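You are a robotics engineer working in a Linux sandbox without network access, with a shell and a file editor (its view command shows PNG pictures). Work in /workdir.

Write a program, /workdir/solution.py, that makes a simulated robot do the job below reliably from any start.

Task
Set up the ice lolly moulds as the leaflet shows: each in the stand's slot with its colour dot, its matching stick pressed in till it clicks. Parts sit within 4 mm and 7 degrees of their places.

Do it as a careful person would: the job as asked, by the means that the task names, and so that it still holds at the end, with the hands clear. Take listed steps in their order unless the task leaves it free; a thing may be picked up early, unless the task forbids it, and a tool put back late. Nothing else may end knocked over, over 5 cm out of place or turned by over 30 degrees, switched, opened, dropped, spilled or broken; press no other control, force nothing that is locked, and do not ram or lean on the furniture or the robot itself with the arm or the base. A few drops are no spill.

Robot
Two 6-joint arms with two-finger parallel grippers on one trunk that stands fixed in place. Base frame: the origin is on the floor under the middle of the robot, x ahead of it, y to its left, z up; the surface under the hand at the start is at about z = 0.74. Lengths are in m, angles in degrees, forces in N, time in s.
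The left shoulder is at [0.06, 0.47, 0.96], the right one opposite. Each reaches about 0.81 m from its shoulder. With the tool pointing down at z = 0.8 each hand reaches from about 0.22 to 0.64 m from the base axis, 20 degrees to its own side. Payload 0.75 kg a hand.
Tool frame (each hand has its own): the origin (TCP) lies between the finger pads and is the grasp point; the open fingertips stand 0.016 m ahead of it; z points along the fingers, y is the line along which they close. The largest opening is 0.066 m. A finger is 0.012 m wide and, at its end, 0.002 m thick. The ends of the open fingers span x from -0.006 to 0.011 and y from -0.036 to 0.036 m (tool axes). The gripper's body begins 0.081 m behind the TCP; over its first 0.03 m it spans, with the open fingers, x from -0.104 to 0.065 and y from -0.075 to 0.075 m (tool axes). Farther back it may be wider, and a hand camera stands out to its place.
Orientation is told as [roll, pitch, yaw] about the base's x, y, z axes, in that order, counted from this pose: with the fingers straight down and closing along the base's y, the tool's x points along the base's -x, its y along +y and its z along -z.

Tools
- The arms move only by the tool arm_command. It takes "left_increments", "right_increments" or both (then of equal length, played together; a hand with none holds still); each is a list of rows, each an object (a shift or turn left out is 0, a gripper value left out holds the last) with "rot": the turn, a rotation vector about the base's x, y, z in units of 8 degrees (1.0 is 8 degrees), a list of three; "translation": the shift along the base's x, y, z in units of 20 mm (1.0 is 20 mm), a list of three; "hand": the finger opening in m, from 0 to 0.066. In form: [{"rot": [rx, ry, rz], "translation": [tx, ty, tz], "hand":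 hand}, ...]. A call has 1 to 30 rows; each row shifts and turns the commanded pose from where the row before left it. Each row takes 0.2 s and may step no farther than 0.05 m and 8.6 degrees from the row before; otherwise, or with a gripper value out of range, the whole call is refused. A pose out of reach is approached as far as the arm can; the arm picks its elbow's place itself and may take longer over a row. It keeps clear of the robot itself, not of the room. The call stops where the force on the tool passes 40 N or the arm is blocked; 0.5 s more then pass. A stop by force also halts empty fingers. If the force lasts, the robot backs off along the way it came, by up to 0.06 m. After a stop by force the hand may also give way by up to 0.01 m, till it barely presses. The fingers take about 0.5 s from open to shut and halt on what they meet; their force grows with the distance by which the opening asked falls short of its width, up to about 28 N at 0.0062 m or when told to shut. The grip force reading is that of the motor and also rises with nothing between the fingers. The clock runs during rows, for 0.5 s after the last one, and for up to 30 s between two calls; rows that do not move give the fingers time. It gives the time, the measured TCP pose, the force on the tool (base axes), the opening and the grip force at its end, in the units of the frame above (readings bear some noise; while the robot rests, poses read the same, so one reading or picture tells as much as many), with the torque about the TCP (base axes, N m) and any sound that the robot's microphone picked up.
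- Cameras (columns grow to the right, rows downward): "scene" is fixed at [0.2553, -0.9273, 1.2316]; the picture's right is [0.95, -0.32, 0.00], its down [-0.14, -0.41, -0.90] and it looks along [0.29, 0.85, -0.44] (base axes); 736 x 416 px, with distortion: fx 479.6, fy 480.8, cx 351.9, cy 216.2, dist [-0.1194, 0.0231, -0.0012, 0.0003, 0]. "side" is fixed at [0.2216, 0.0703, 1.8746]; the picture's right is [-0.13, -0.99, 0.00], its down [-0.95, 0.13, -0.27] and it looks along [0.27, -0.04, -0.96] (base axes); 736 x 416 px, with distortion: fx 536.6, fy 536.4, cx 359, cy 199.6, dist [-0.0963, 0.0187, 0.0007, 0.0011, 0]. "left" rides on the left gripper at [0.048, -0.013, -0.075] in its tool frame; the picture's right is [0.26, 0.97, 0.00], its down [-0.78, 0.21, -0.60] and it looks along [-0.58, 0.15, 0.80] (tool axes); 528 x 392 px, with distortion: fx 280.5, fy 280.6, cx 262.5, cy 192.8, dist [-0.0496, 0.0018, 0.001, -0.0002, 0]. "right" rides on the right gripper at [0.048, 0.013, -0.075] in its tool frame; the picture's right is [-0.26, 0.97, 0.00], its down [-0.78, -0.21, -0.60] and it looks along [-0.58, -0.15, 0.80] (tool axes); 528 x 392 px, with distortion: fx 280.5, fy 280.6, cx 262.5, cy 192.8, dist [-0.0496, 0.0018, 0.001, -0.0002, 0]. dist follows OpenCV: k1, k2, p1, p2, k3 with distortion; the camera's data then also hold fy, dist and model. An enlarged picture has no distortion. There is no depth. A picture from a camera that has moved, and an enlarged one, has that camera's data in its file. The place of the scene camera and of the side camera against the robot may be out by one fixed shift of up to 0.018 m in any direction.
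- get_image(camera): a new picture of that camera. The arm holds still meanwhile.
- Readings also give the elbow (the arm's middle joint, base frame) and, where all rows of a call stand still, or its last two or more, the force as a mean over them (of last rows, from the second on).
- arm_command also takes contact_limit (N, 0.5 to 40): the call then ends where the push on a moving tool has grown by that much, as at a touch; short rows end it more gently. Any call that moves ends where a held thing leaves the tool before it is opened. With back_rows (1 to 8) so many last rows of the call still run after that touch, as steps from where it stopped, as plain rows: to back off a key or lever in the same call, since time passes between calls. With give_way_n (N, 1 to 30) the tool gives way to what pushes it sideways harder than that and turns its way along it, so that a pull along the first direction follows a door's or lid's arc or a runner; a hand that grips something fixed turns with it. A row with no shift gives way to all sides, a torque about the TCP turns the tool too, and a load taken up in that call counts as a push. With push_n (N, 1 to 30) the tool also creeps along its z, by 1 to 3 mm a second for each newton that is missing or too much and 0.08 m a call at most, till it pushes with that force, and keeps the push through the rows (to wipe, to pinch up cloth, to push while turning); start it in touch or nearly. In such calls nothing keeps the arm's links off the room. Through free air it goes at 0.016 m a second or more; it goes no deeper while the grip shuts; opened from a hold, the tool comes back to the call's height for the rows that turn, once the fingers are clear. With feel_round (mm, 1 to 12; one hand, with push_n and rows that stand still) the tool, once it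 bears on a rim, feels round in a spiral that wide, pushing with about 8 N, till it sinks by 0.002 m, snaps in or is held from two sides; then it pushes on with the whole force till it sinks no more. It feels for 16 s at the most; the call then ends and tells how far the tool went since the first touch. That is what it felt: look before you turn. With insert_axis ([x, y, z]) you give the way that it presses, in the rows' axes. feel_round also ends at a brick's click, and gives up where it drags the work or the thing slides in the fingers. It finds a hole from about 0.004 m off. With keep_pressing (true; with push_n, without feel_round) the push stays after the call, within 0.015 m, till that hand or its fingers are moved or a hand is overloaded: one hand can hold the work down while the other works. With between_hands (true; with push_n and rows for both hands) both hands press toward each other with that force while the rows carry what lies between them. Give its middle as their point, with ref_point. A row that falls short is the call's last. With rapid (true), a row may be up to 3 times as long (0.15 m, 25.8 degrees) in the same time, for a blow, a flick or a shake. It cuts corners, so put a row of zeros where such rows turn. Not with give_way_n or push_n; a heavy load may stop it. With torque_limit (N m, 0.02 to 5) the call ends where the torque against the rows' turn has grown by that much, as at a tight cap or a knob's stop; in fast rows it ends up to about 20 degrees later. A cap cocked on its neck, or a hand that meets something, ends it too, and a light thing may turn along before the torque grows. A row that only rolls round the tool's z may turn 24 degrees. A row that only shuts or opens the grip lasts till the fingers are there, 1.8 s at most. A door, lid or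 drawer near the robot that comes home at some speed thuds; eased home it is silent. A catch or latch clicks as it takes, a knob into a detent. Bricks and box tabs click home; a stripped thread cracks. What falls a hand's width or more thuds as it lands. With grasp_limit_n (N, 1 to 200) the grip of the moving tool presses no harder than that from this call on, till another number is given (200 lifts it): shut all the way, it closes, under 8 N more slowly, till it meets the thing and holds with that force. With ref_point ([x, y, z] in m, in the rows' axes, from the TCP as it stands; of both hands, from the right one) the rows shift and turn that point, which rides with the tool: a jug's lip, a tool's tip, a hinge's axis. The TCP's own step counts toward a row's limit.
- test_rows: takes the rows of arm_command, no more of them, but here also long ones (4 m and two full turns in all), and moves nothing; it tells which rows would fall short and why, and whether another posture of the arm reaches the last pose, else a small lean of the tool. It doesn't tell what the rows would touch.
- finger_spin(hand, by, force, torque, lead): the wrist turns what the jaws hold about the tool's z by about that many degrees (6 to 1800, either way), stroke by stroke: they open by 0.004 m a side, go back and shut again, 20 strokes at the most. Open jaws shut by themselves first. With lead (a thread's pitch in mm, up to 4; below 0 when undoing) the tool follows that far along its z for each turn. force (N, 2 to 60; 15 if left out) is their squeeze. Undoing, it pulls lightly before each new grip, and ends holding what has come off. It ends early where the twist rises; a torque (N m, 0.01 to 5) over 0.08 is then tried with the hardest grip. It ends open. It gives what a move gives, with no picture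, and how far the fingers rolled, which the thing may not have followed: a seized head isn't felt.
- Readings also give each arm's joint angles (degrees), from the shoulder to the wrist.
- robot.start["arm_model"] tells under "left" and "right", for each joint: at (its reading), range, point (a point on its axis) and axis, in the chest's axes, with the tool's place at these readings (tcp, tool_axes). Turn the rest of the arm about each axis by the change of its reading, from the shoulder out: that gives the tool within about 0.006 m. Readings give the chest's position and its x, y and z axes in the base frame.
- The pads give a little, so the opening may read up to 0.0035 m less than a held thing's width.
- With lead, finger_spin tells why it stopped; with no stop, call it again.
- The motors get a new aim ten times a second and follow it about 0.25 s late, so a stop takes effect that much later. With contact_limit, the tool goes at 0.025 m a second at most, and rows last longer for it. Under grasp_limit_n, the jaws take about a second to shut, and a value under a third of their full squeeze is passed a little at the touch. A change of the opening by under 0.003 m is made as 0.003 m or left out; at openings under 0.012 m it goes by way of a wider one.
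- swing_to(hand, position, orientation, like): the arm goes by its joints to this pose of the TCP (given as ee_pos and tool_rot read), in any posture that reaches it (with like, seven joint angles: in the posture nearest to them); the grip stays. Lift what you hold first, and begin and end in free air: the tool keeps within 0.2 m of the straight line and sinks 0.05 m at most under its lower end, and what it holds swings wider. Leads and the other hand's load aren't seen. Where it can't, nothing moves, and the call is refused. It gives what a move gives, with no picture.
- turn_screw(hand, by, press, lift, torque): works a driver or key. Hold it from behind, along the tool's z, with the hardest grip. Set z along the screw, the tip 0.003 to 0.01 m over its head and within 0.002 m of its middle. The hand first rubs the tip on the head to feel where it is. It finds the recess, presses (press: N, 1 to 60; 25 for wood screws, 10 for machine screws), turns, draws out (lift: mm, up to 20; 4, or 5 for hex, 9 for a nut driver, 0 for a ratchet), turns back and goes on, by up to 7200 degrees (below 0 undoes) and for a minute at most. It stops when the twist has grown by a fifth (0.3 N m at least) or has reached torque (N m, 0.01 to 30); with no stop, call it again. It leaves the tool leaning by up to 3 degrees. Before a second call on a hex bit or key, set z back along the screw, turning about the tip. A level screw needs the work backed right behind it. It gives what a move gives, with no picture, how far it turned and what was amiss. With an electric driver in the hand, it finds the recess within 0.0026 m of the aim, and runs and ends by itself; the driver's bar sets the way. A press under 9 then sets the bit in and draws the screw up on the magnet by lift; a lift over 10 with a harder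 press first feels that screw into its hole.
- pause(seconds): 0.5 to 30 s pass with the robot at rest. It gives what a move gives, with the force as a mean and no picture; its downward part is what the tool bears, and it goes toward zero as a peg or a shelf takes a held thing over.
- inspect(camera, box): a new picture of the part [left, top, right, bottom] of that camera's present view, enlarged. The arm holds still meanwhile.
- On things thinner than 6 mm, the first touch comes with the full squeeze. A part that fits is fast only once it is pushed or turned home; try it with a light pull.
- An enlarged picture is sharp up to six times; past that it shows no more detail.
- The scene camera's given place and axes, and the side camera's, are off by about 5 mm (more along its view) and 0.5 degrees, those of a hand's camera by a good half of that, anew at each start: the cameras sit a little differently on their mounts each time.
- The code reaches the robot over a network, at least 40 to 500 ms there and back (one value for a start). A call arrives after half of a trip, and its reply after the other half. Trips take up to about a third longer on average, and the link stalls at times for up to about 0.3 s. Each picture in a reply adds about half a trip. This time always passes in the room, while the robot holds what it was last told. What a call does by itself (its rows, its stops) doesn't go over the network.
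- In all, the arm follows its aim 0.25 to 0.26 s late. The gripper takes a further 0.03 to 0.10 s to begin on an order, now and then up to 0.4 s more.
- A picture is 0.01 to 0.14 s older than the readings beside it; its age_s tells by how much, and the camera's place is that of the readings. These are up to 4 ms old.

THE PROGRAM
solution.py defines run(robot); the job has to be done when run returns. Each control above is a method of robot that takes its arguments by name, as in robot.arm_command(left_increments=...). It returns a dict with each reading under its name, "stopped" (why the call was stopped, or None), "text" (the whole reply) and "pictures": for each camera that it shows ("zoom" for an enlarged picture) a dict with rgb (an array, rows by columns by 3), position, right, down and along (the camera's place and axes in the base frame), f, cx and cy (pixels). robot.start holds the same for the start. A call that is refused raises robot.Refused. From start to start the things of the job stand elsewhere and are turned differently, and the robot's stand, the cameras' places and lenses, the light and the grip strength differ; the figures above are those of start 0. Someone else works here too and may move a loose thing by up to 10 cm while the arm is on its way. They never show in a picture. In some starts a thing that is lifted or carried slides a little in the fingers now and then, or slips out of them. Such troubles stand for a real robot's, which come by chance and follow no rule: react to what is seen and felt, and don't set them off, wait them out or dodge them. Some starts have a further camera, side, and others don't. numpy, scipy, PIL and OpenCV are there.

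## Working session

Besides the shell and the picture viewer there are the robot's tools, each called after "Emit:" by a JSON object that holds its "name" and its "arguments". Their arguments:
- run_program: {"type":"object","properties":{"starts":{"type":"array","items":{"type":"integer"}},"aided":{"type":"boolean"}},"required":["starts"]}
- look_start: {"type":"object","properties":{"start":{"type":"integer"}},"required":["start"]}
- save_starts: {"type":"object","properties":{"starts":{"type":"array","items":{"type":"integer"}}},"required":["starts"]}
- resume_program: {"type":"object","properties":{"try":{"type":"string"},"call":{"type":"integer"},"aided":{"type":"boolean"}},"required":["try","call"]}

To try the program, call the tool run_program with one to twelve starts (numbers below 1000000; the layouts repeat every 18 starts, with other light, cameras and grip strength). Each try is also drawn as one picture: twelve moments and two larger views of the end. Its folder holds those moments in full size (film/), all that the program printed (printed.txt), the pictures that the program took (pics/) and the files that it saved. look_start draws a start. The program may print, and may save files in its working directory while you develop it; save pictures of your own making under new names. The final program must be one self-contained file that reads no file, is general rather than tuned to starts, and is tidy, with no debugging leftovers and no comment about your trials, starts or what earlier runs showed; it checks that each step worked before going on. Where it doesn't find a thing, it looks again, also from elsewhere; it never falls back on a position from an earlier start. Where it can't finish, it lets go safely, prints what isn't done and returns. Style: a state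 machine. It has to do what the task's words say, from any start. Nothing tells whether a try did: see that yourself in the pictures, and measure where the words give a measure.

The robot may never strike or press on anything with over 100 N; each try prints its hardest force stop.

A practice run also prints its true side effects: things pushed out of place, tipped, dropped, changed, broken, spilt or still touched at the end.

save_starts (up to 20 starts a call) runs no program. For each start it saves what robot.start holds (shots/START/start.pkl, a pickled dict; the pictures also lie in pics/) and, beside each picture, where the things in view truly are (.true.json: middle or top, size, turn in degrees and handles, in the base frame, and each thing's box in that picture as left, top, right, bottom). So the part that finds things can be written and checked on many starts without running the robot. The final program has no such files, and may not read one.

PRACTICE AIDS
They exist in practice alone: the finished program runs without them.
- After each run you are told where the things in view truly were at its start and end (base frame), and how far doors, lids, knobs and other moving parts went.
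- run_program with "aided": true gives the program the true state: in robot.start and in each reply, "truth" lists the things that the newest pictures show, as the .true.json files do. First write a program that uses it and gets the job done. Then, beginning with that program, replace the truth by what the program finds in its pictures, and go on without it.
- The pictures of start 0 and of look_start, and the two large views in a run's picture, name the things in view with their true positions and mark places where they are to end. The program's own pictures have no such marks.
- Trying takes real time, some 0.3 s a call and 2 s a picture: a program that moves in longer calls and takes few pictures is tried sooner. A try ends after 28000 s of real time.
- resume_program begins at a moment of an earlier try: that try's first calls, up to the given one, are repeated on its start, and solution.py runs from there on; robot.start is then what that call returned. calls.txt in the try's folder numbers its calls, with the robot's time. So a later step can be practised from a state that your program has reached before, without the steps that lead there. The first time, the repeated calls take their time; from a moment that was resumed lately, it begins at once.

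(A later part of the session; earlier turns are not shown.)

```bash
cd /workdir && cat parts/30_shapes.py parts/40_vision.py
```

```text
# ---------------------------------------------------------------- the things' shapes (convex pieces, z up)

HUES = {"green": 115, "red": 0, "blue": 217, "yellow": 48, "purple": 275, "orange": 22}
SLOT_PLACES = (np.arange(6) - 2.5) * 0.052
STAND_SIZE = np.array([0.328, 0.084, 0.044])
STAND_TOP = TABLE + STAND_SIZE[2]
DOT_OFFSET = -0.0323
DOTS = np.c_[SLOT_PLACES, np.full(6, DOT_OFFSET), np.zeros(6)]
STICK_IN_MOULD = pose(p=(0, 0, 0.0325))


def ring(half_x, half_y, z, corners=32):
    """A rounded rectangle, sizes in mm."""
    angle = np.arange(corners) * 2 * np.pi / corners
    c, s = np.cos(angle), np.sin(angle)
    radius = (np.abs(c) ** 5 + np.abs(s) ** 5) ** -0.2
    return np.c_[half_x * radius * c, half_y * radius * s, np.full(corners, z)] * MM


def tab(half_x, half_y, root, end, radius):
    """A flat tongue along z with a rounded end, sizes in mm."""
    angle, way = np.linspace(0, np.pi / 2, 5), np.sign(end - root)
    y = np.r_[half_y, half_y - radius + radius * np.cos(angle)]
    z = np.r_[root, end - way * radius * (1 - np.sin(angle))]
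    return np.vstack([np.c_[np.full(6, sx * half_x), sy * y, z] for sx in (1, -1) for sy in (1, -1)]) * MM


SOLIDS = {
    "mould": [np.vstack([ring(15.5, 23.5, 37.5), ring(11.5, 19.5, -37.5)])],
    "stick": [np.vstack([ring(17.8, 25.8, 5), ring(17.8, 25.8, 8)]),
              np.vstack([ring(13.5, 21, 5), ring(13.5, 21, 4), ring(10, 18.7, -2)]),
              tab(4.5, 11, 8, 47, 8), tab(2, 5.25, -2, -47, 5)],
}
SHAPES = {**SOLIDS, "seated mould": [np.vstack([ring(15.5, 23.5, 37.5), ring(13.5, 21.5, 0)])]}
SHAPES["seated stick"] = [apply(inverse(STICK_IN_MOULD), SHAPES["seated mould"][0]), *SOLIDS["stick"][::2]]

FINGER_SECTIONS = ((15.3, -1.2, 8.6, -0.3, 1.5), (-28.7, -16.6, 17.3, 3.8, 21.2), (-50, -25, 29, 5.8, 25.5))


def fingers(opening, sections=FINGER_SECTIONS):
    """Both fingers in the tool frame, from cross sections (z, x from, x to, inner y, outer y) in mm."""
    corners = np.array([(x, y, z) for z, *box in sections for x in box[:2] for y in box[2:]]) * MM
    return [(corners + [0, opening / 2, 0]) * [1, side, 1] for side in (1, -1)]


PINCH = np.array([3.7, 0, 9]) * MM
HALF_TURN = pose(about(2, [0, 180]))
RESTS = {"mould": {"upright": np.eye(3), "flat": about(1, 87), "edgewise": about(1, 87) @ about(2, 90),
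                   "upside down": about(1, 180)},
         "stick": {"flat": about(1, 109), "propped": about(1, 97), "edgewise": about(1, 114) @ about(2, 90),
                   "blade down": about(1, 72), "leaning": about(1, 52), "upright": np.eye(3)}}


# ---------------------------------------------------------------- pictures and model fitting

def ramp(value, edge, width):
    return np.clip((value - edge) / width + 0.5, 0, 1)


def sample(image, points):
    return cv2.remap(image, points.astype(np.float32), None, cv2.INTER_LINEAR, borderMode=cv2.BORDER_REPLICATE)


def grown(mask, pixels):
    disc = cv2.getStructuringElement(cv2.MORPH_ELLIPSE, (2 * pixels + 1, 2 * pixels + 1))
    return cv2.dilate(mask.astype(np.uint8), disc) > 0


def draw(canvas, outlines, offset=(0, 0)):
    for points in outlines:
        hull = cv2.convexHull(np.clip(points - offset, -2e4, 2e4).astype(np.float32))
        cv2.fillConvexPoly(canvas, np.round(hull * 16).astype(np.int32), 1, shift=4)
    return canvas


def camera_pose(picture):
    u, _, vt = np.linalg.svd(np.array([picture["right"], picture["down"], picture["along"]]).T)
    return pose(u @ vt, picture["position"])


class Shot:
    """An undistorted picture with the pose of its camera and a mask of what may hide things."""

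    def __init__(self, picture, gains=(1, 1, 1)):
        self.focal = np.array([picture["f"], picture.get("fy", picture["f"])])
        self.middle = np.array([picture["cx"], picture["cy"]])
        self.size = np.array(picture["rgb"].shape[1::-1])
        K = np.array([[self.focal[0], 0, self.middle[0]], [0, self.focal[1], self.middle[1]], [0, 0, 1]])
        distortion = np.array(picture.get("dist", np.zeros(5)), float)
        maps = cv2.initUndistortRectifyMap(K, distortion, None, K, tuple(map(int, self.size)), cv2.CV_32FC1)
        self.raw = cv2.remap(np.ascontiguousarray(picture["rgb"]), *maps, cv2.INTER_CUBIC,
                             borderMode=cv2.BORDER_REPLICATE)
        self.T = camera_pose(picture)
        self.develop(gains)

    def develop(self, gains):
        self.rgb = self.raw.astype(np.float32) / 255 * np.float32(gains)
        self.hue, self.saturation, self.value = cv2.split(cv2.cvtColor(self.rgb, cv2.COLOR_RGB2HSV))
        wood = (np.abs(self.hue - 32) < 12) & (np.abs(self.saturation - 0.4) < 0.17) & (self.value > 0.25)
        self.wood_saturation = np.clip(np.median(self.saturation[wood]), 0.3, 0.45) if wood.sum() > 3000 else 0.38
        self.blind = (self.value < 0.3) & (self.saturation * self.value < 0.085)
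        self.tints = {}

    def local(self, points):
        return (np.asarray(points) - self.T[:3, 3]) @ self.T[:3, :3]

    def project(self, points):
        local = self.local(points)
        return local[..., :2] / np.maximum(local[..., 2:], 0.004) * self.focal + self.middle

    def shows(self, points, border=3):
        pixels = self.project(points)
        inside = (pixels > border) & (pixels < self.size - 1 - border)
        return inside.all(-1) & (self.local(points)[..., 2] > 0.02)

    def on_level(self, pixels, height):
        """Where the rays through the pixels meet the level plane at that height."""
        flat = (np.asarray(pixels) - self.middle) / self.focal
        rays = np.concatenate([flat, np.ones_like(flat[..., :1])], -1) @ self.T[:3, :3].T
        return self.T[:3, 3] + rays * (height - self.T[2, 3]) / np.minimum(rays[..., 2:], -0.02)

    def silhouette(self, solids, T=np.eye(4)):
        canvas = np.zeros(self.size[::-1], np.uint8)
        ahead = [apply(T, solid) for solid in solids if self.local(apply(T, solid))[:, 2].min() > 0]
        return draw(canvas, [self.project(points) for points in ahead]) > 0

    def tint(self, colour):
        """How much each pixel looks like the plastic of that colour, from 0 to 1."""
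        if colour not in self.tints:
            below, above = {"red": (25, 12), "orange": (10, 14), "yellow": (12, 20), "blue": (17, 28)}.get(
                colour, (30, 35))
            warm = self.wood_saturation + 0.22
            least = {"red": 0.4, "orange": warm, "yellow": warm - 0.04, "blue": 0.42}.get(colour, 0.3)
            off = wrapped(self.hue - HUES[colour])
            self.tints[colour] = (ramp(off, -below, 5) * ramp(-off, -above, 5) * ramp(self.saturation, least, 0.16)
                                  * ramp(self.saturation * self.value, 0.06, 0.04)).astype(np.float32)
        return self.tints[colour]

    def without(self, colour, mask):
        """A copy in which the masked pixels count as hidden, even where they have that colour."""
        other = copy.copy(self)
        other.tints, other.blind = {**self.tints, colour: self.tint(colour) * ~mask}, self.blind | mask
        return other


def white_balance(shots):
    """Gains that make the brightest nearly neutral things in these shots white."""
    pixels = np.vstack([cv2.blur(shot.raw, (5, 5))[::3, ::3].reshape(-1, 3) for shot in shots]) / 255
    least, most = pixels.min(1), pixels.max(1)
    pale = (most < 0.96) & (least > 0.55 * most) & (least > 0.35)
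    if pale.sum() < 500:
        return np.ones(3)
    white = pixels[pale & (least >= np.percentile(least[pale], 80))]
    return np.clip(np.median(white[:, 1:2] / white, 0), 0.85, 1.2)


def outline(shot, solids, T, spacing=2.5):
    """Points on the silhouette of convex solids at pose T (own frame) and their outward normals in the picture."""
    hulls = []
    for solid in solids:
        pixels = shot.project(apply(T, solid))
        order = cv2.convexHull(pixels.astype(np.float32), returnPoints=False)[:, 0]
        sides = np.roll(pixels[order], -1, 0) - pixels[order]
        hulls.append((solid[order], pixels[order], sides, unit(sides[:, ::-1] * [1, -1])))
    found = []
    for k, (corners, pixels, sides, normals) in enumerate(hulls):
        marks = np.r_[0, np.cumsum(np.linalg.norm(sides, axis=1))]
        count = int(np.clip(marks[-1] / spacing, 8, 250))
        place = np.interp(marks[-1] * np.arange(count) / count, marks, np.arange(len(marks))) % len(sides)
        side, share = place.astype(int), (place % 1)[:, None]
        points = corners[side] * (1 - share) + np.roll(corners, -1, 0)[side] * share
        seen, free = shot.project(apply(T, points)), np.ones(len(side), bool)
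        for _, other, _, outward in hulls[:k] + hulls[k + 1:]:
            free &= (seen @ outward.T - (other * outward).sum(1)).max(1) > 1.5
        found.append((points[free], normals[side][free]))
    return np.vstack([points for points, _ in found]), np.vstack([normals for _, normals in found])


def find_edges(shot, image, T, points, normals, reach, least, blind=None):
    """Look along each normal for the place where image drops. Rows: point, pixel, normal, hidden beyond."""
    inside = shot.shows(apply(T, points), 2)
    points, normals = points[inside], normals[inside]
    if not len(points):
        return np.zeros((0, 8))
    pixels, steps = shot.project(apply(T, points)), np.arange(-reach - 2.5, reach + 2.6, 0.5)
    total = np.cumsum(sample(image, pixels[:, None] + steps[:, None] * normals[:, None]), 1)
    drop, offsets = (2 * total[:, 4:-4] - total[:, :-8] - total[:, 8:]) / 4, steps[4:-4] + 0.25
    best = np.argmax(np.minimum(drop, 3 * least) * np.exp(-0.5 * (offsets / reach) ** 2) + 0.5 * drop, 1)
    strong = (drop[np.arange(len(best)), best] > least) & (np.abs(offsets[best]) < reach)
    pixels = pixels + offsets[best, None] * normals
    fine = np.arange(-2, 2.1, 0.25)
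    colours = sample(shot.rgb, pixels[:, None] + fine[:, None] * normals[:, None])
    slope = np.square(colours[:, 4:] - colours[:, :-4]).sum(-1) ** 2 + 1e-12
    pixels = pixels + (slope @ fine[2:-2] / slope.sum(1))[:, None] * normals
    strong &= ((pixels > 3) & (pixels < shot.size - 4)).all(1)
    cover = (shot.blind if blind is None else blind).astype(np.float32)
    hidden = sample(cover, pixels[:, None] + np.array([[1.5], [3.5]]) * normals[:, None]).max(1) > 0.5
    return np.c_[points, pixels, normals, hidden][strong]


@dataclass
class Fit:
    T: np.ndarray
    information: np.ndarray
    support: int
    score: float = 0.0
    area: int = 0

    @property
    def gain(self):
        return (2 * self.score - 1) * self.area


def fit_pose(shot, measure, start, prior, reaches, expected=None):
    """Robust fit of a pose to the edges that measure(T, reach) finds, drawn toward the expected pose by prior."""
    T, information, support = start, np.zeros((6, 6)), 0
    expected = start if expected is None else expected
    for reach in reaches:
        edges = measure(T, reach)
        points, pixels, normals, hidden = edges[:, :3], edges[:, 3:5], edges[:, 5:7], edges[:, 7] > 0
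        scale = max(0.6, reach / 4)
        for _ in range(3):
            world = apply(T, points)
            local = shot.local(world)
            depth = np.maximum(local[:, 2:], 0.004)
            error = ((shot.project(world) - pixels) * normals).sum(1)
            across = normals * shot.focal / depth
            pull = np.c_[across, -(across * local[:, :2]).sum(1, keepdims=True) / depth] @ shot.T[:3, :3].T
            J = np.c_[pull * MM, np.cross(world - T[:3, 3], pull) * DEG]
            weight = ~(hidden & (error > 0)) / (1 + (error / scale) ** 2) / (2.5 * scale) ** 2
            information = J.T @ (J * weight[:, None])
            step = np.linalg.solve(information + prior, -J.T @ (weight * error) - prior @ difference(T, expected))
            T, support = nudged(T, step), int(((np.abs(error) < 1.5 * scale) & ~hidden).sum())
    return Fit(T, information, support)


def finger_fit(shot, opening):
    """Pose of the tool from its fingers' edges; the shot's camera pose is to be given in the tool frame."""
    darkness, nothing = -np.log(np.maximum(shot.value, 0.25)), np.zeros_like(shot.blind)

    def measure(T, reach):
        points, normals = outline(shot, fingers(opening, FINGER_SECTIONS[:2]), T)
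        ends = points[:, 2] > -0.012
        return find_edges(shot, darkness, T, points[ends], normals[ends], reach, 0.2, nothing)

    starts = [pose(p=np.array(shift) * MM) for shift in itertools.product((-3, 3), (-2, 2), (0,))]
    return max((fit_pose(shot, measure, start, belief([3] * 3, [0.25] * 3), (12, 8, 5, 3, 3), np.eye(4))
                for start in starts), key=lambda fit: fit.support)


def level_edges(shot, image, T, points, outward, reach, least, blind=None):
    """find_edges for points on level edges, whose outward directions are given in the thing's frame."""
    pixels = shot.project(apply(T, points))
    along = shot.project(apply(T, points + np.cross(UP, outward) * 1e-4)) - pixels
    normals = unit(along[:, ::-1] * [1, -1])
    normals *= np.sign(((shot.project(apply(T, points + outward * 1e-4)) - pixels) * normals).sum(1))[:, None]
    edges = find_edges(shot, image, T, points, normals, reach, least, blind)
    return edges[edges[:, 7] == 0]


def rectangle_rim(half_x, half_y, z):
    """Points round a level rectangle and their outward directions."""
    points, outward = [], []
    for way in np.array([[1.0, 0, 0], [-1, 0, 0], [0, 1, 0], [0, -1, 0]]):
        half = np.array([half_x, half_y, 0])
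        along = np.cross(UP, way) * half
        share = np.linspace(-0.94, 0.94, int(np.linalg.norm(along) / 0.003))
        points.append(way * half + share[:, None] * along + z * UP)
        outward.append(np.tile(way, (len(share), 1)))
    return np.vstack(points), np.vstack(outward)


def circle(radius, count=16):
    return about(2, np.arange(count) * 360 / count)[:, :, 0] * radius


def facing(shot, T, points, outward):
    """Cosine between each outward direction and the way to the camera."""
    return (unit(apply(inverse(T), shot.T[None, :3, 3]) - points) * outward).sum(1)


def dots_in(shot):
    """Small coloured spots on white: (colour, pixel)."""
    found = []
    for colour in HUES:
        count, labels, stats, centres = cv2.connectedComponentsWithStats((shot.tint(colour) > 0.5).astype(np.uint8))
        for k in range(1, count):
            width, height, area = stats[k, 2:]
            if 12 < area < 2500 and area > 0.5 * width * height:
                around = centres[k] + circle(1)[None, :, :2] * (np.array([width, height]) / 2 + 2.5)
                if np.median(sample(shot.saturation, around)) < 0.22 and np.median(sample(shot.value, around)) > 0.3:
                    found.append((colour, centres[k]))
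    return found


def dot_row(shot):
    """The stand's row of dots from left to right, if at least four show: (colour, place)."""
    dots = dots_in(shot)
    places = np.array([shot.on_level(pixel, STAND_TOP) for _, pixel in dots]).reshape(-1, 3)
    best = []
    for first, second in itertools.permutations(range(len(dots)), 2):
        pitch = places[second] - places[first]
        if pitch[1] < 0 and abs(np.linalg.norm(pitch) - 0.052) < 0.009:
            row = [first, second]
            while len(row) < 6:
                miss = np.linalg.norm(places - (2 * places[row[-1]] - places[row[-2]]), axis=1)
                if miss.min() > 0.007 or dots[miss.argmin()][0] in [dots[k][0] for k in row]:
                    break
                row.append(miss.argmin())
            best = max(best, row, key=len)
    return [(dots[k][0], places[k]) for k in best] if len(best) >= 4 else []


def dots_near(shot, order, stand, within):
    """The stand's dots that show about where they should: (place on the stand, pixel)."""
    return [(DOTS[k], pixel) for colour, pixel in dots_in(shot) for k in [order.index(colour)]
            if np.linalg.norm(shot.on_level(pixel, stand[2, 3]) - apply(stand, DOTS)[k]) < within]


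def stand_fit(shot, order, start, prior, wide=False):
    """Pose of the stand's top from its dots, slots and edges."""
    white = cv2.GaussianBlur(np.log(shot.rgb.min(2) + 0.08), (0, 0), 0.6)
    plastic = grown(np.maximum.reduce([shot.tint(colour) for colour in HUES]) > 0.5, 1) | shot.blind
    slot = ring(14.95, 22.9, 0)
    into_slot = unit(np.cross(UP, np.roll(slot, -1, 0) - np.roll(slot, 1, 0)))
    slots = np.vstack([slot + [x, 0, 0] for x in SLOT_PLACES])
    into_slots = np.tile(into_slot, (6, 1))
    rim, outward = rectangle_rim(*STAND_SIZE[:2] / 2, 0)

    def measure(T, reach):
        near, far = facing(shot, T, slots, into_slots) < -0.03, facing(shot, T, rim, outward) < -0.03
        edges = [level_edges(shot, white, T, slots[near], into_slots[near], reach, 0.05, plastic),
                 level_edges(shot, white, T, rim[far], outward[far], reach, 0.05, plastic)]
        for colour, dot in zip(order, DOTS):
            edges.append(level_edges(shot, shot.tint(colour), T, dot + circle(0.0062), circle(1), reach, 0.35))
        return np.vstack(edges)

    starts = [start]
    if wide:
        pairs = dots_near(shot, order, start, 0.045)
        if len(pairs) >= 2:
            points, pixels = map(np.array, zip(*pairs))
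            drawn = np.linalg.cholesky(prior).T
            step = least_squares(lambda x: np.r_[(shot.project(apply(nudged(start, x), points)) - pixels).ravel(),
                                                 drawn @ x], np.zeros(6), loss="soft_l1").x
            hinge = nudged(start, step) @ pose(p=(0, DOT_OFFSET, 0))
            starts += [hinge @ pose(about(0, tip)) @ pose(p=(0, -DOT_OFFSET, 0)) for tip in (-3, 0, 3)]
    return max((fit_pose(shot, measure, T, prior, (6, 4, 3, 2.5), start) for T in starts), key=lambda fit: fit.support)


def evidence(shot, colour, blind):
    """Per pixel: 1 for the colour, 0 where it may be hidden, -1 where it is plainly absent."""
    tint = shot.tint(colour)
    return tint - (1 - tint) * np.where(blind, 0.05, 1).astype(np.float32)


def hiding(shot, colour):
    """Pixels behind which a part of that colour may go on unseen."""
    others = np.maximum.reduce([shot.tint(name) for name in HUES if name != colour]) > 0.5
    return shot.blind | others


def part_fit(shot, shape, colour, start, prior, reaches=(14, 10, 7, 5, 3, 3), blind=None, expected=None):
    """Fit a part's outline. The score tells how well the colour fills the outline and ends at it (at most 1)."""
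    tint = shot.tint(colour)
    blind = hiding(shot, colour) if blind is None else blind
    blind = blind & (tint < 0.5)

    def measure(T, reach):
        return find_edges(shot, tint, T, *outline(shot, SHAPES[shape], T), reach, 0.35, blind)

    fit = fit_pose(shot, measure, start, prior, reaches, expected)
    mask = shot.silhouette(SHAPES[shape], fit.T)
    seen, rim = mask & ~blind, grown(mask, 5) & ~grown(mask, 1)
    fit.area = int(seen.sum())
    fit.score = (tint[seen].sum() - tint[rim].sum()) / max(fit.area, 30)
    return fit
```

```bash
cd /workdir && cat parts/50_arm.py parts/60_world.py
```

```text
# ---------------------------------------------------------------- calibrated arms

class Setback(Exception):
    """A step did not work; the state machine tries it anew."""


class Stopped(Setback):
    """A move ended early: on a touch, or because the held part left the fingers."""


class Arm:
    """One arm. Poses given and returned are true ones; joint angles are those that the motors read."""

    ERROR_SPREAD = np.array([1.5, 1, 1, 2.5, 2, 3, 4, 4, 3, 0.4, 0.4, 0.7, 0.7, 0.7, 0.3, 0.3, 0.3])

    def __init__(self, robot, hand):
        self.robot, self.hand = robot, hand
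        self.given_mount = inverse(read_pose(robot.start, hand)) @ camera_pose(robot.start["pictures"][hand])
        self.mount, self.mount_shifts = self.given_mount, []
        self.errors = np.zeros(len(self.ERROR_SPREAD))
        self.gains = np.ones(3)
        self.command = self.held = self.in_hand = None
        self.heard_click = False
        self.eye = Shot(robot.start["pictures"][hand])
        self.take(robot.start)

    def take(self, reply):
        self.reply = reply
        self.q = joints_near(self.hand, read_pose(reply, self.hand), read_joints(reply, self.hand))
        if np.isnan(self.q).any():
            self.q = read_joints(reply, self.hand)
        self.opening = reply[self.hand + "_opening"]
        self.heard_click |= any(sound in str(reply.get("heard")) for sound in ("snap", "click"))

    def footing(self, errors):
        base = pose(p=shoulder(self.hand))
        return nudged(base, np.r_[errors[6:11], 0]) @ inverse(base)

    def pose_at(self, q, errors=None):
        errors = self.errors if errors is None else errors
        return self.footing(errors) @ tool_pose(self.hand, q + errors[:6])

    def joints(self, T):
        return joints_for(self.hand, inverse(self.footing(self.errors)) @ T) - self.errors[:6]

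    def camera_at(self, q, errors=None):
        errors = self.errors if errors is None else errors
        return self.pose_at(q, errors) @ nudged(np.eye(4), errors[11:]) @ self.mount

    @property
    def T(self):
        return self.pose_at(self.q)

    def look(self, picture=None):
        """A picture from the hand's camera; with empty, wide open fingers it also refines the camera's mount."""
        picture = picture or self.robot.get_image(camera=self.hand)["pictures"][self.hand]
        shot = Shot(picture, self.gains)
        q = joints_near(self.hand, shot.T @ inverse(self.given_mount), self.q)
        self.q = self.q if np.isnan(q).any() else q
        if len(self.mount_shifts) < 5 and self.opening > WIDE_OPEN - 0.001:
            shot.T = self.given_mount
            fit = finger_fit(shot, WIDE_OPEN)
            if fit.support > 80:
                self.mount_shifts.append(difference(fit.T, np.eye(4)))
                self.mount = inverse(nudged(np.eye(4), np.median(self.mount_shifts, 0))) @ self.given_mount
        shot.T, shot.arm, shot.q = self.camera_at(self.q), self, self.q
        shot.blind |= grown(shot.silhouette(fingers(self.opening, FINGER_SECTIONS[:2]), self.T), 2) & (
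            shot.saturation < 0.4) & (shot.value < 0.55)
        return shot

    def sees(self, q, points, opening):
        """For each posture, the share of the points that the camera has in view past the fingers and their load."""
        eye = self.eye
        eye.T = inverse(self.T) @ self.camera_at(self.q)
        cover = eye.silhouette(fingers(opening))
        if self.held:
            cover |= eye.silhouette(SOLIDS[self.held.kind], self.in_hand)
        points = apply(inverse(self.pose_at(q)), points)
        hidden = sample(grown(cover, 8).astype(np.float32), eye.project(points)) > 0.5
        return (eye.shows(points, 12) & ~hidden).mean(-1)

    def balance(self, shots):
        self.gains = white_balance(shots)
        for shot in shots:
            blind = shot.blind
            shot.develop(self.gains)
            shot.blind |= blind

    def fix_command(self):
        """Make the commanded pose a known one, without moving."""
        q = self.q + friction_band(self.hand, self.q)[0]
        T = tool_pose(self.hand, q)
        angles = Rotation.from_matrix(T[:3, :3] @ POINTING_DOWN).as_euler("xyz", degrees=True)
        self.take(self.robot.swing_to(hand=self.hand, position=T[:3, 3].tolist(), orientation=angles.tolist(),
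                                      like=np.insert(q, 2, 0).tolist()))
        self.command = T

    def rows_to(self, q):
        """Rows that take the commanded pose to these commanded joint angles."""
        target = tool_pose(self.hand, q)
        step, self.command = difference(target, self.command), target
        count = int(max(np.linalg.norm(step[:3]) / 48, np.linalg.norm(step[3:]) / 8.4)) + 1
        return [{"translation": (step[:3] / count / 20).tolist(), "rot": (step[3:] / count / 8).tolist()}] * count

    def play(self, rows, **options):
        for first in range(0, len(rows), 30):
            self.take(self.robot.arm_command(**{self.hand + "_increments": rows[first:first + 30]}, **options))
            if self.reply["stopped"] or "out of reach" in self.reply["text"]:
                self.command = None
                raise Stopped(self.reply["stopped"] or "a pose was out of reach")

    def follow(self, legs, opening=None, **options):
        """Go through stacks of joint angles, each joint commanded ahead by what its friction holds it back."""
        if self.command is None:
            self.fix_command()
        rows, last = [], self.q
        for leg in legs:
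            way = np.clip(np.diff(np.vstack([last, leg]), axis=0) * len(leg) / 0.12, -1, 1)
            middle, half = friction_band(self.hand, leg)
            rows += [row for q in leg + middle + half * way for row in self.rows_to(q)] + [{}]
            last = leg[-1]
        if opening is not None:
            rows[0] = dict(rows[0], hand=float(opening))
        self.play(rows + [{}], **options)

    def line(self, A, B, step=10):
        """Joint angles along the straight way between two poses, step mm apart."""
        distance, angle = apart(A, B)
        count = int(max(distance / step, angle / 5)) + 1
        return self.joints(np.array([between(A, B, (k + 1) / count) for k in range(count)]))

    def glide(self, *poses, step=10, **options):
        legs = [self.line(A, B, step) for A, B in zip((self.T,) + poses, poses)]
        if any(np.isnan(leg).any() for leg in legs):
            raise Stopped("out of reach")
        self.follow(legs, **options)

    def settle(self, T, within=1.2):
        for _ in range(2):
            if apart(self.T, T)[0] > within:
                self.glide(T)

    def grip(self, opening, force=200):
        self.play([{"hand": float(min(opening, WIDE_OPEN))}, {}], grasp_limit_n=force)

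    def press(self, T, force):
        """Command the arm beyond the pose T by what its soft joints need to press down there with that force."""
        q = self.joints(T)
        self.follow([(q + JOINT_GIVE * joint_load(self.hand, q, [(force, 5, T[:3, 3])]))[None]])

    def relax(self):
        """Take the command back to where the arm is, so that it stops pushing."""
        if self.command is None:
            self.fix_command()
        else:
            self.play(self.rows_to(self.q + friction_band(self.hand, self.q)[0]) + [{}])

    def hold(self, part, T):
        """Note that the fingers have shut on a part that was at pose T; they turn its nearest face flat."""
        in_hand, hinge = inverse(self.T) @ T, pose(p=PINCH)
        face = max((sign * in_hand[:3, axis] for axis in (0, 1) for sign in (1, -1)), key=lambda normal: normal[1])
        turn = unit(np.cross(face, [0, 1, 0])) * np.arccos(min(face[1], 1)) / DEG
        self.held, self.in_hand = part, nudged(hinge, np.r_[0, 0, 0, turn]) @ inverse(hinge) @ in_hand
        self.in_hand[1, 3] = 0


def calibrate(arms, shots, order, stand):
    """Find the arms' errors and the stand's pose together, from the shots that show the stand. Gives that pose."""
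    arms, size, slack = list(arms), len(Arm.ERROR_SPREAD), np.diag([0.5] * 3 + [0.2] * 3) ** 2

    def view_in(shot, prior, wide):
        fit = stand_fit(shot, order, stand, prior, wide)
        information = fit.information @ np.linalg.inv(np.eye(6) + slack @ fit.information)
        values, vectors = np.linalg.eigh((information + information.T) / 2)
        return shot.q, inverse(shot.T) @ fit.T, (vectors * np.sqrt(np.abs(values))).T * (fit.support >= 70)

    def stand_at(x):
        return pose(about(2, x[-1]), (*x[-3:-1] * MM, STAND_TOP))

    def misfit(x, views):
        terms, wanted = [x[:2 * size] / np.tile(Arm.ERROR_SPREAD, 2)], stand_at(x)
        for arm, errors, (q, seen, weights) in zip(arms, x[:2 * size].reshape(2, -1), views):
            found = arm.camera_at(q, errors) @ seen
            turn = Rotation.from_matrix(found[:, :3, :3] @ wanted[:3, :3].T).as_rotvec()
            error = (weights @ np.c_[(found[:, :3, 3] - wanted[:3, 3]) / MM, turn / DEG][..., None])[..., 0]
            terms.append((error / (1 + np.square(error).sum(1, keepdims=True) / 12) ** 0.25).ravel())
        return np.concatenate(terms)

    for prior, wide in ((belief([25] * 3, [3] * 3), True), (belief([4] * 3, [1] * 3), False)):
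        views = [[view_in(shot, prior, wide) for shot in shots
                  if shot.arm is arm and shot.shows(apply(stand, DOTS)).sum() >= 2] for arm in arms]
        if not all(views):
            raise Setback("one hand has not seen the stand")
        start = np.concatenate([arm.errors for arm in arms] + [stand[:2, 3] / MM, [heading(stand[:, 0])]])
        x = least_squares(misfit, start, max_nfev=25, args=([list(map(np.array, zip(*own))) for own in views],)).x
        stand = stand_at(x)
        for arm, errors in zip(arms, x[:2 * size].reshape(2, -1)):
            arm.errors = errors
        for shot in shots:
            shot.T = shot.arm.camera_at(shot.q)
    return stand


# ---------------------------------------------------------------- what stands where, and what touches what

def shut_hand(hand):
    """The shut gripper as balls (x, y, z, radius) in the tool frame, padded more the farther they are from the tips."""
    sections, balls = np.array(FINGER_SECTIONS)[::-1], []
    for z in (14.5, 8, 0, -9, -19, -29, -40, -50, -61):
        x_from, x_to, inner, outer = (np.interp(z, sections[:, 0], column) for column in sections.T[1:])
        radius = (outer - inner) / 2
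        balls += [(x, side * (inner + radius), z, radius) for side in (1, -1)
                  for x in np.linspace(x_from + 0.8 * radius, x_to - 0.8 * radius, 3)]
    balls += [(x, y, -85, 14) for x in (-9, 9) for y in np.linspace(-64, 64, 7)]
    camera = -13 * SIDE[hand]
    balls += [(56, camera, -79, 17), (38, camera, -92, 14), (22, 0, -100, 16), (-5, 0, -110, 32), (-42, 0, -112, 28),
              (-86, -11, -115, 22), (-86, 11, -115, 22), (-72, 0, -125, 26), (0, 0, -150, 34), (0, 0, -200, 36)]
    balls = np.array(balls) * MM
    balls[:, 3] += 0.03 * np.linalg.norm(balls[:, :3] - PINCH, axis=1)
    return balls


SHUT_HANDS = {hand: shut_hand(hand) for hand in HANDS}
IN_FINGER = SHUT_HANDS["left"][:, 2] > -0.07


def hand_balls(hand, opening):
    balls = SHUT_HANDS[hand]
    return balls + np.multiply.outer(opening, np.outer(np.sign(balls[:, 1]) * IN_FINGER, [0, 0.5, 0, 0]))


def part_balls(kind):
    if kind == "mould":
        balls = [(0, y, z, 13.5 + z / 19) for y in (-8, 8) for z in (-27, -9, 9, 27)]
    else:
        balls = [(0, y, z, 4.5) for y in (-6.5, 6.5) for z in (16, 25, 34, 42)]
        balls += [(0, y, z, 2.5) for y in (-3, 3) for z in (-12, -20, -28, -36, -44)]
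        balls += [(*point[:2] / MM, 6, 2.5) for point in ring(15.5, 23.5, 0, 16)] + [(0, y, 2, 5) for y in (-13, 13)]
    return np.array(balls) * MM


def placed(T, balls):
    centres = apply(T, balls[..., :3])
    return np.concatenate([centres, np.broadcast_to(balls[..., 3:], centres.shape[:-1] + (1,))], -1)


def box(T, centre, half):
    """A box in the frame T, sizes in mm."""
    return T @ pose(p=np.array(centre) * MM), np.array(half) * MM


BENCH_TOP = box(np.eye(4), (0, 0, 700), (200, 800, 100))
BENCH = BENCH_TOP[0], BENCH_TOP[1] + 0.045


def part_boxes(kind, T):
    if kind == "mould":
        return [box(T, (0, 0, 18), (15, 23, 19.5)), box(T, (0, 0, -19), (13, 21, 18.5))]
    return [box(T, (0, 0, 27), (4.5, 11, 20)), box(T, (0, 0, 6.5), (17.5, 25.5, 1.5)),
            box(T, (0, 0, 1.5), (12, 20, 3.5)), box(T, (0, 0, -24), (2, 5.3, 23))]


def clearance(balls, boxes, floor=TABLE, enough=0.03):
    """Least gap between each set of balls and the boxes or the floor, looked at up to enough."""
    flat = balls.reshape(-1, 4)
    gaps = np.minimum(flat[:, 2] - flat[:, 3] - floor, enough)
    low, high = (flat[:, :3] - flat[:, 3:] - enough).T.copy(), (flat[:, :3] + flat[:, 3:] + enough).T.copy()
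    for T, half in boxes:
        spread = np.abs(T[:3, :3]) @ half
        near = np.flatnonzero(low[2] < T[2, 3] + spread[2])
        for axis in (1, 0):
            near = near[(low[axis, near] < T[axis, 3] + spread[axis]) & (high[axis, near] > T[axis, 3] - spread[axis])]
        out = np.abs((flat[near, :3] - T[:3, 3]) @ T[:3, :3]) - half
        distance = np.linalg.norm(np.maximum(out, 0), axis=1) + np.minimum(out.max(1), 0)
        gaps[near] = np.minimum(gaps[near], distance - flat[near, 3])
    return gaps.reshape(balls.shape[:-1]).min(-1)


def gap_between(A, B):
    """Least gap between two sets of balls (or stacks of them)."""
    distance = np.linalg.norm(A[..., :, None, :3] - B[..., None, :, :3], axis=-1)
    return (distance - A[..., :, None, 3] - B[..., None, :, 3]).min((-1, -2))


def link_balls(arm, q):
    elbow, wrist = links(arm.hand, q + arm.errors[:6])[:2]
    share = np.linspace(0.1, 1, 6)[:, None]
    centres = wrist[..., None, :] * (1 - share) + elbow[..., None, :] * share
    return np.concatenate([centres, np.full(centres.shape[:-1] + (1,), 0.04)], -1)


def arm_balls(arm, q, opening=None):
    """Gripper, forearm and whatever the gripper holds, at joint angles q."""
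    balls = hand_balls(arm.hand, arm.opening if opening is None else opening)
    if arm.held:
        balls = np.vstack([balls, placed(arm.in_hand, part_balls(arm.held.kind))])
    return np.concatenate([placed(arm.pose_at(q), balls), link_balls(arm, q)], -2)


def lowest(kind, T):
    return apply(T, np.vstack(SOLIDS[kind]))[..., 2].min(-1)


def resting(kind, R, place, floor=TABLE):
    """The pose of a part that is turned by R and rests on the floor."""
    T = pose(R, np.asarray(place) * [1, 1, 0])
    return shifted(T, (floor - lowest(kind, T))[..., None] * UP)


@dataclass(eq=False)
class Part:
    kind: str
    colour: str
    T: np.ndarray = None
    last_place: np.ndarray = None
    studied: bool = False
    seated: bool = False
    clicked: bool = False
    setbacks: int = 0
    stops: int = 0

    def __str__(self):
        return f"{self.colour} {self.kind}"

    def lose(self, near):
        self.T, self.last_place, self.seated = None, near[:3, 3], False


@dataclass
class World:
    parts: dict = field(default_factory=lambda: {(kind, colour): Part(kind, colour) for kind in SOLIDS for colour in HUES})
    order: list = field(default_factory=list)
    stand: np.ndarray = None
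    drainer: np.ndarray = None
    leaflet: np.ndarray = None
    heaps: list = field(default_factory=list)

    def goal(self, part):
        slot = self.stand @ pose(p=(SLOT_PLACES[self.order.index(part.colour)], 0, 0))
        return slot @ STICK_IN_MOULD if part.kind == "stick" else slot

    def partner(self, part):
        return self.parts["stick" if part.kind == "mould" else "mould", part.colour]

    def steps(self):
        """The leaflet's steps: three moulds, the other three, then their sticks in the same way."""
        return [[self.parts[kind, colour] for colour in half] for kind in SOLIDS
                for half in (self.order[:3], self.order[3:])]

    def loose(self):
        return [part for part in self.parts.values() if part.T is not None and not part.seated]

    def move_stand(self, T):
        for part in self.parts.values():
            if part.seated:
                part.T = T @ inverse(self.stand) @ part.T
        self.stand = T

    def stand_box(self):
        return box(self.stand, (0, 0, -22), STAND_SIZE / 2 / MM)

    def drainer_boxes(self):
        if self.drainer is None:
            return []
        return [box(self.drainer, (0, 0, -2), (80, 100, 2)), box(self.drainer, (0, 98, -31), (80, 2, 31)),
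                box(self.drainer, (0, -98, -31), (80, 2, 31)), box(self.drainer, (0, 0, -62), (108, 108, 4))]

    def fixtures(self):
        boxes = [box(pose(p=shoulder(hand)), (0, 0, -100), (90, 90, 160)) for hand in HANDS]
        boxes += [BENCH] + self.drainer_boxes() + self.heaps
        if self.stand is not None:
            boxes.append(self.stand_box())
        if self.leaflet is not None:
            boxes.append(box(self.leaflet @ pose(about(1, 27)), (40, 0, 150), (44, 215, 155)))
        return boxes

    def boxes(self, *without):
        return self.fixtures() + [piece for part in self.parts.values() if part.T is not None and part not in without
                                  for piece in part_boxes(part.kind, part.T)]
```

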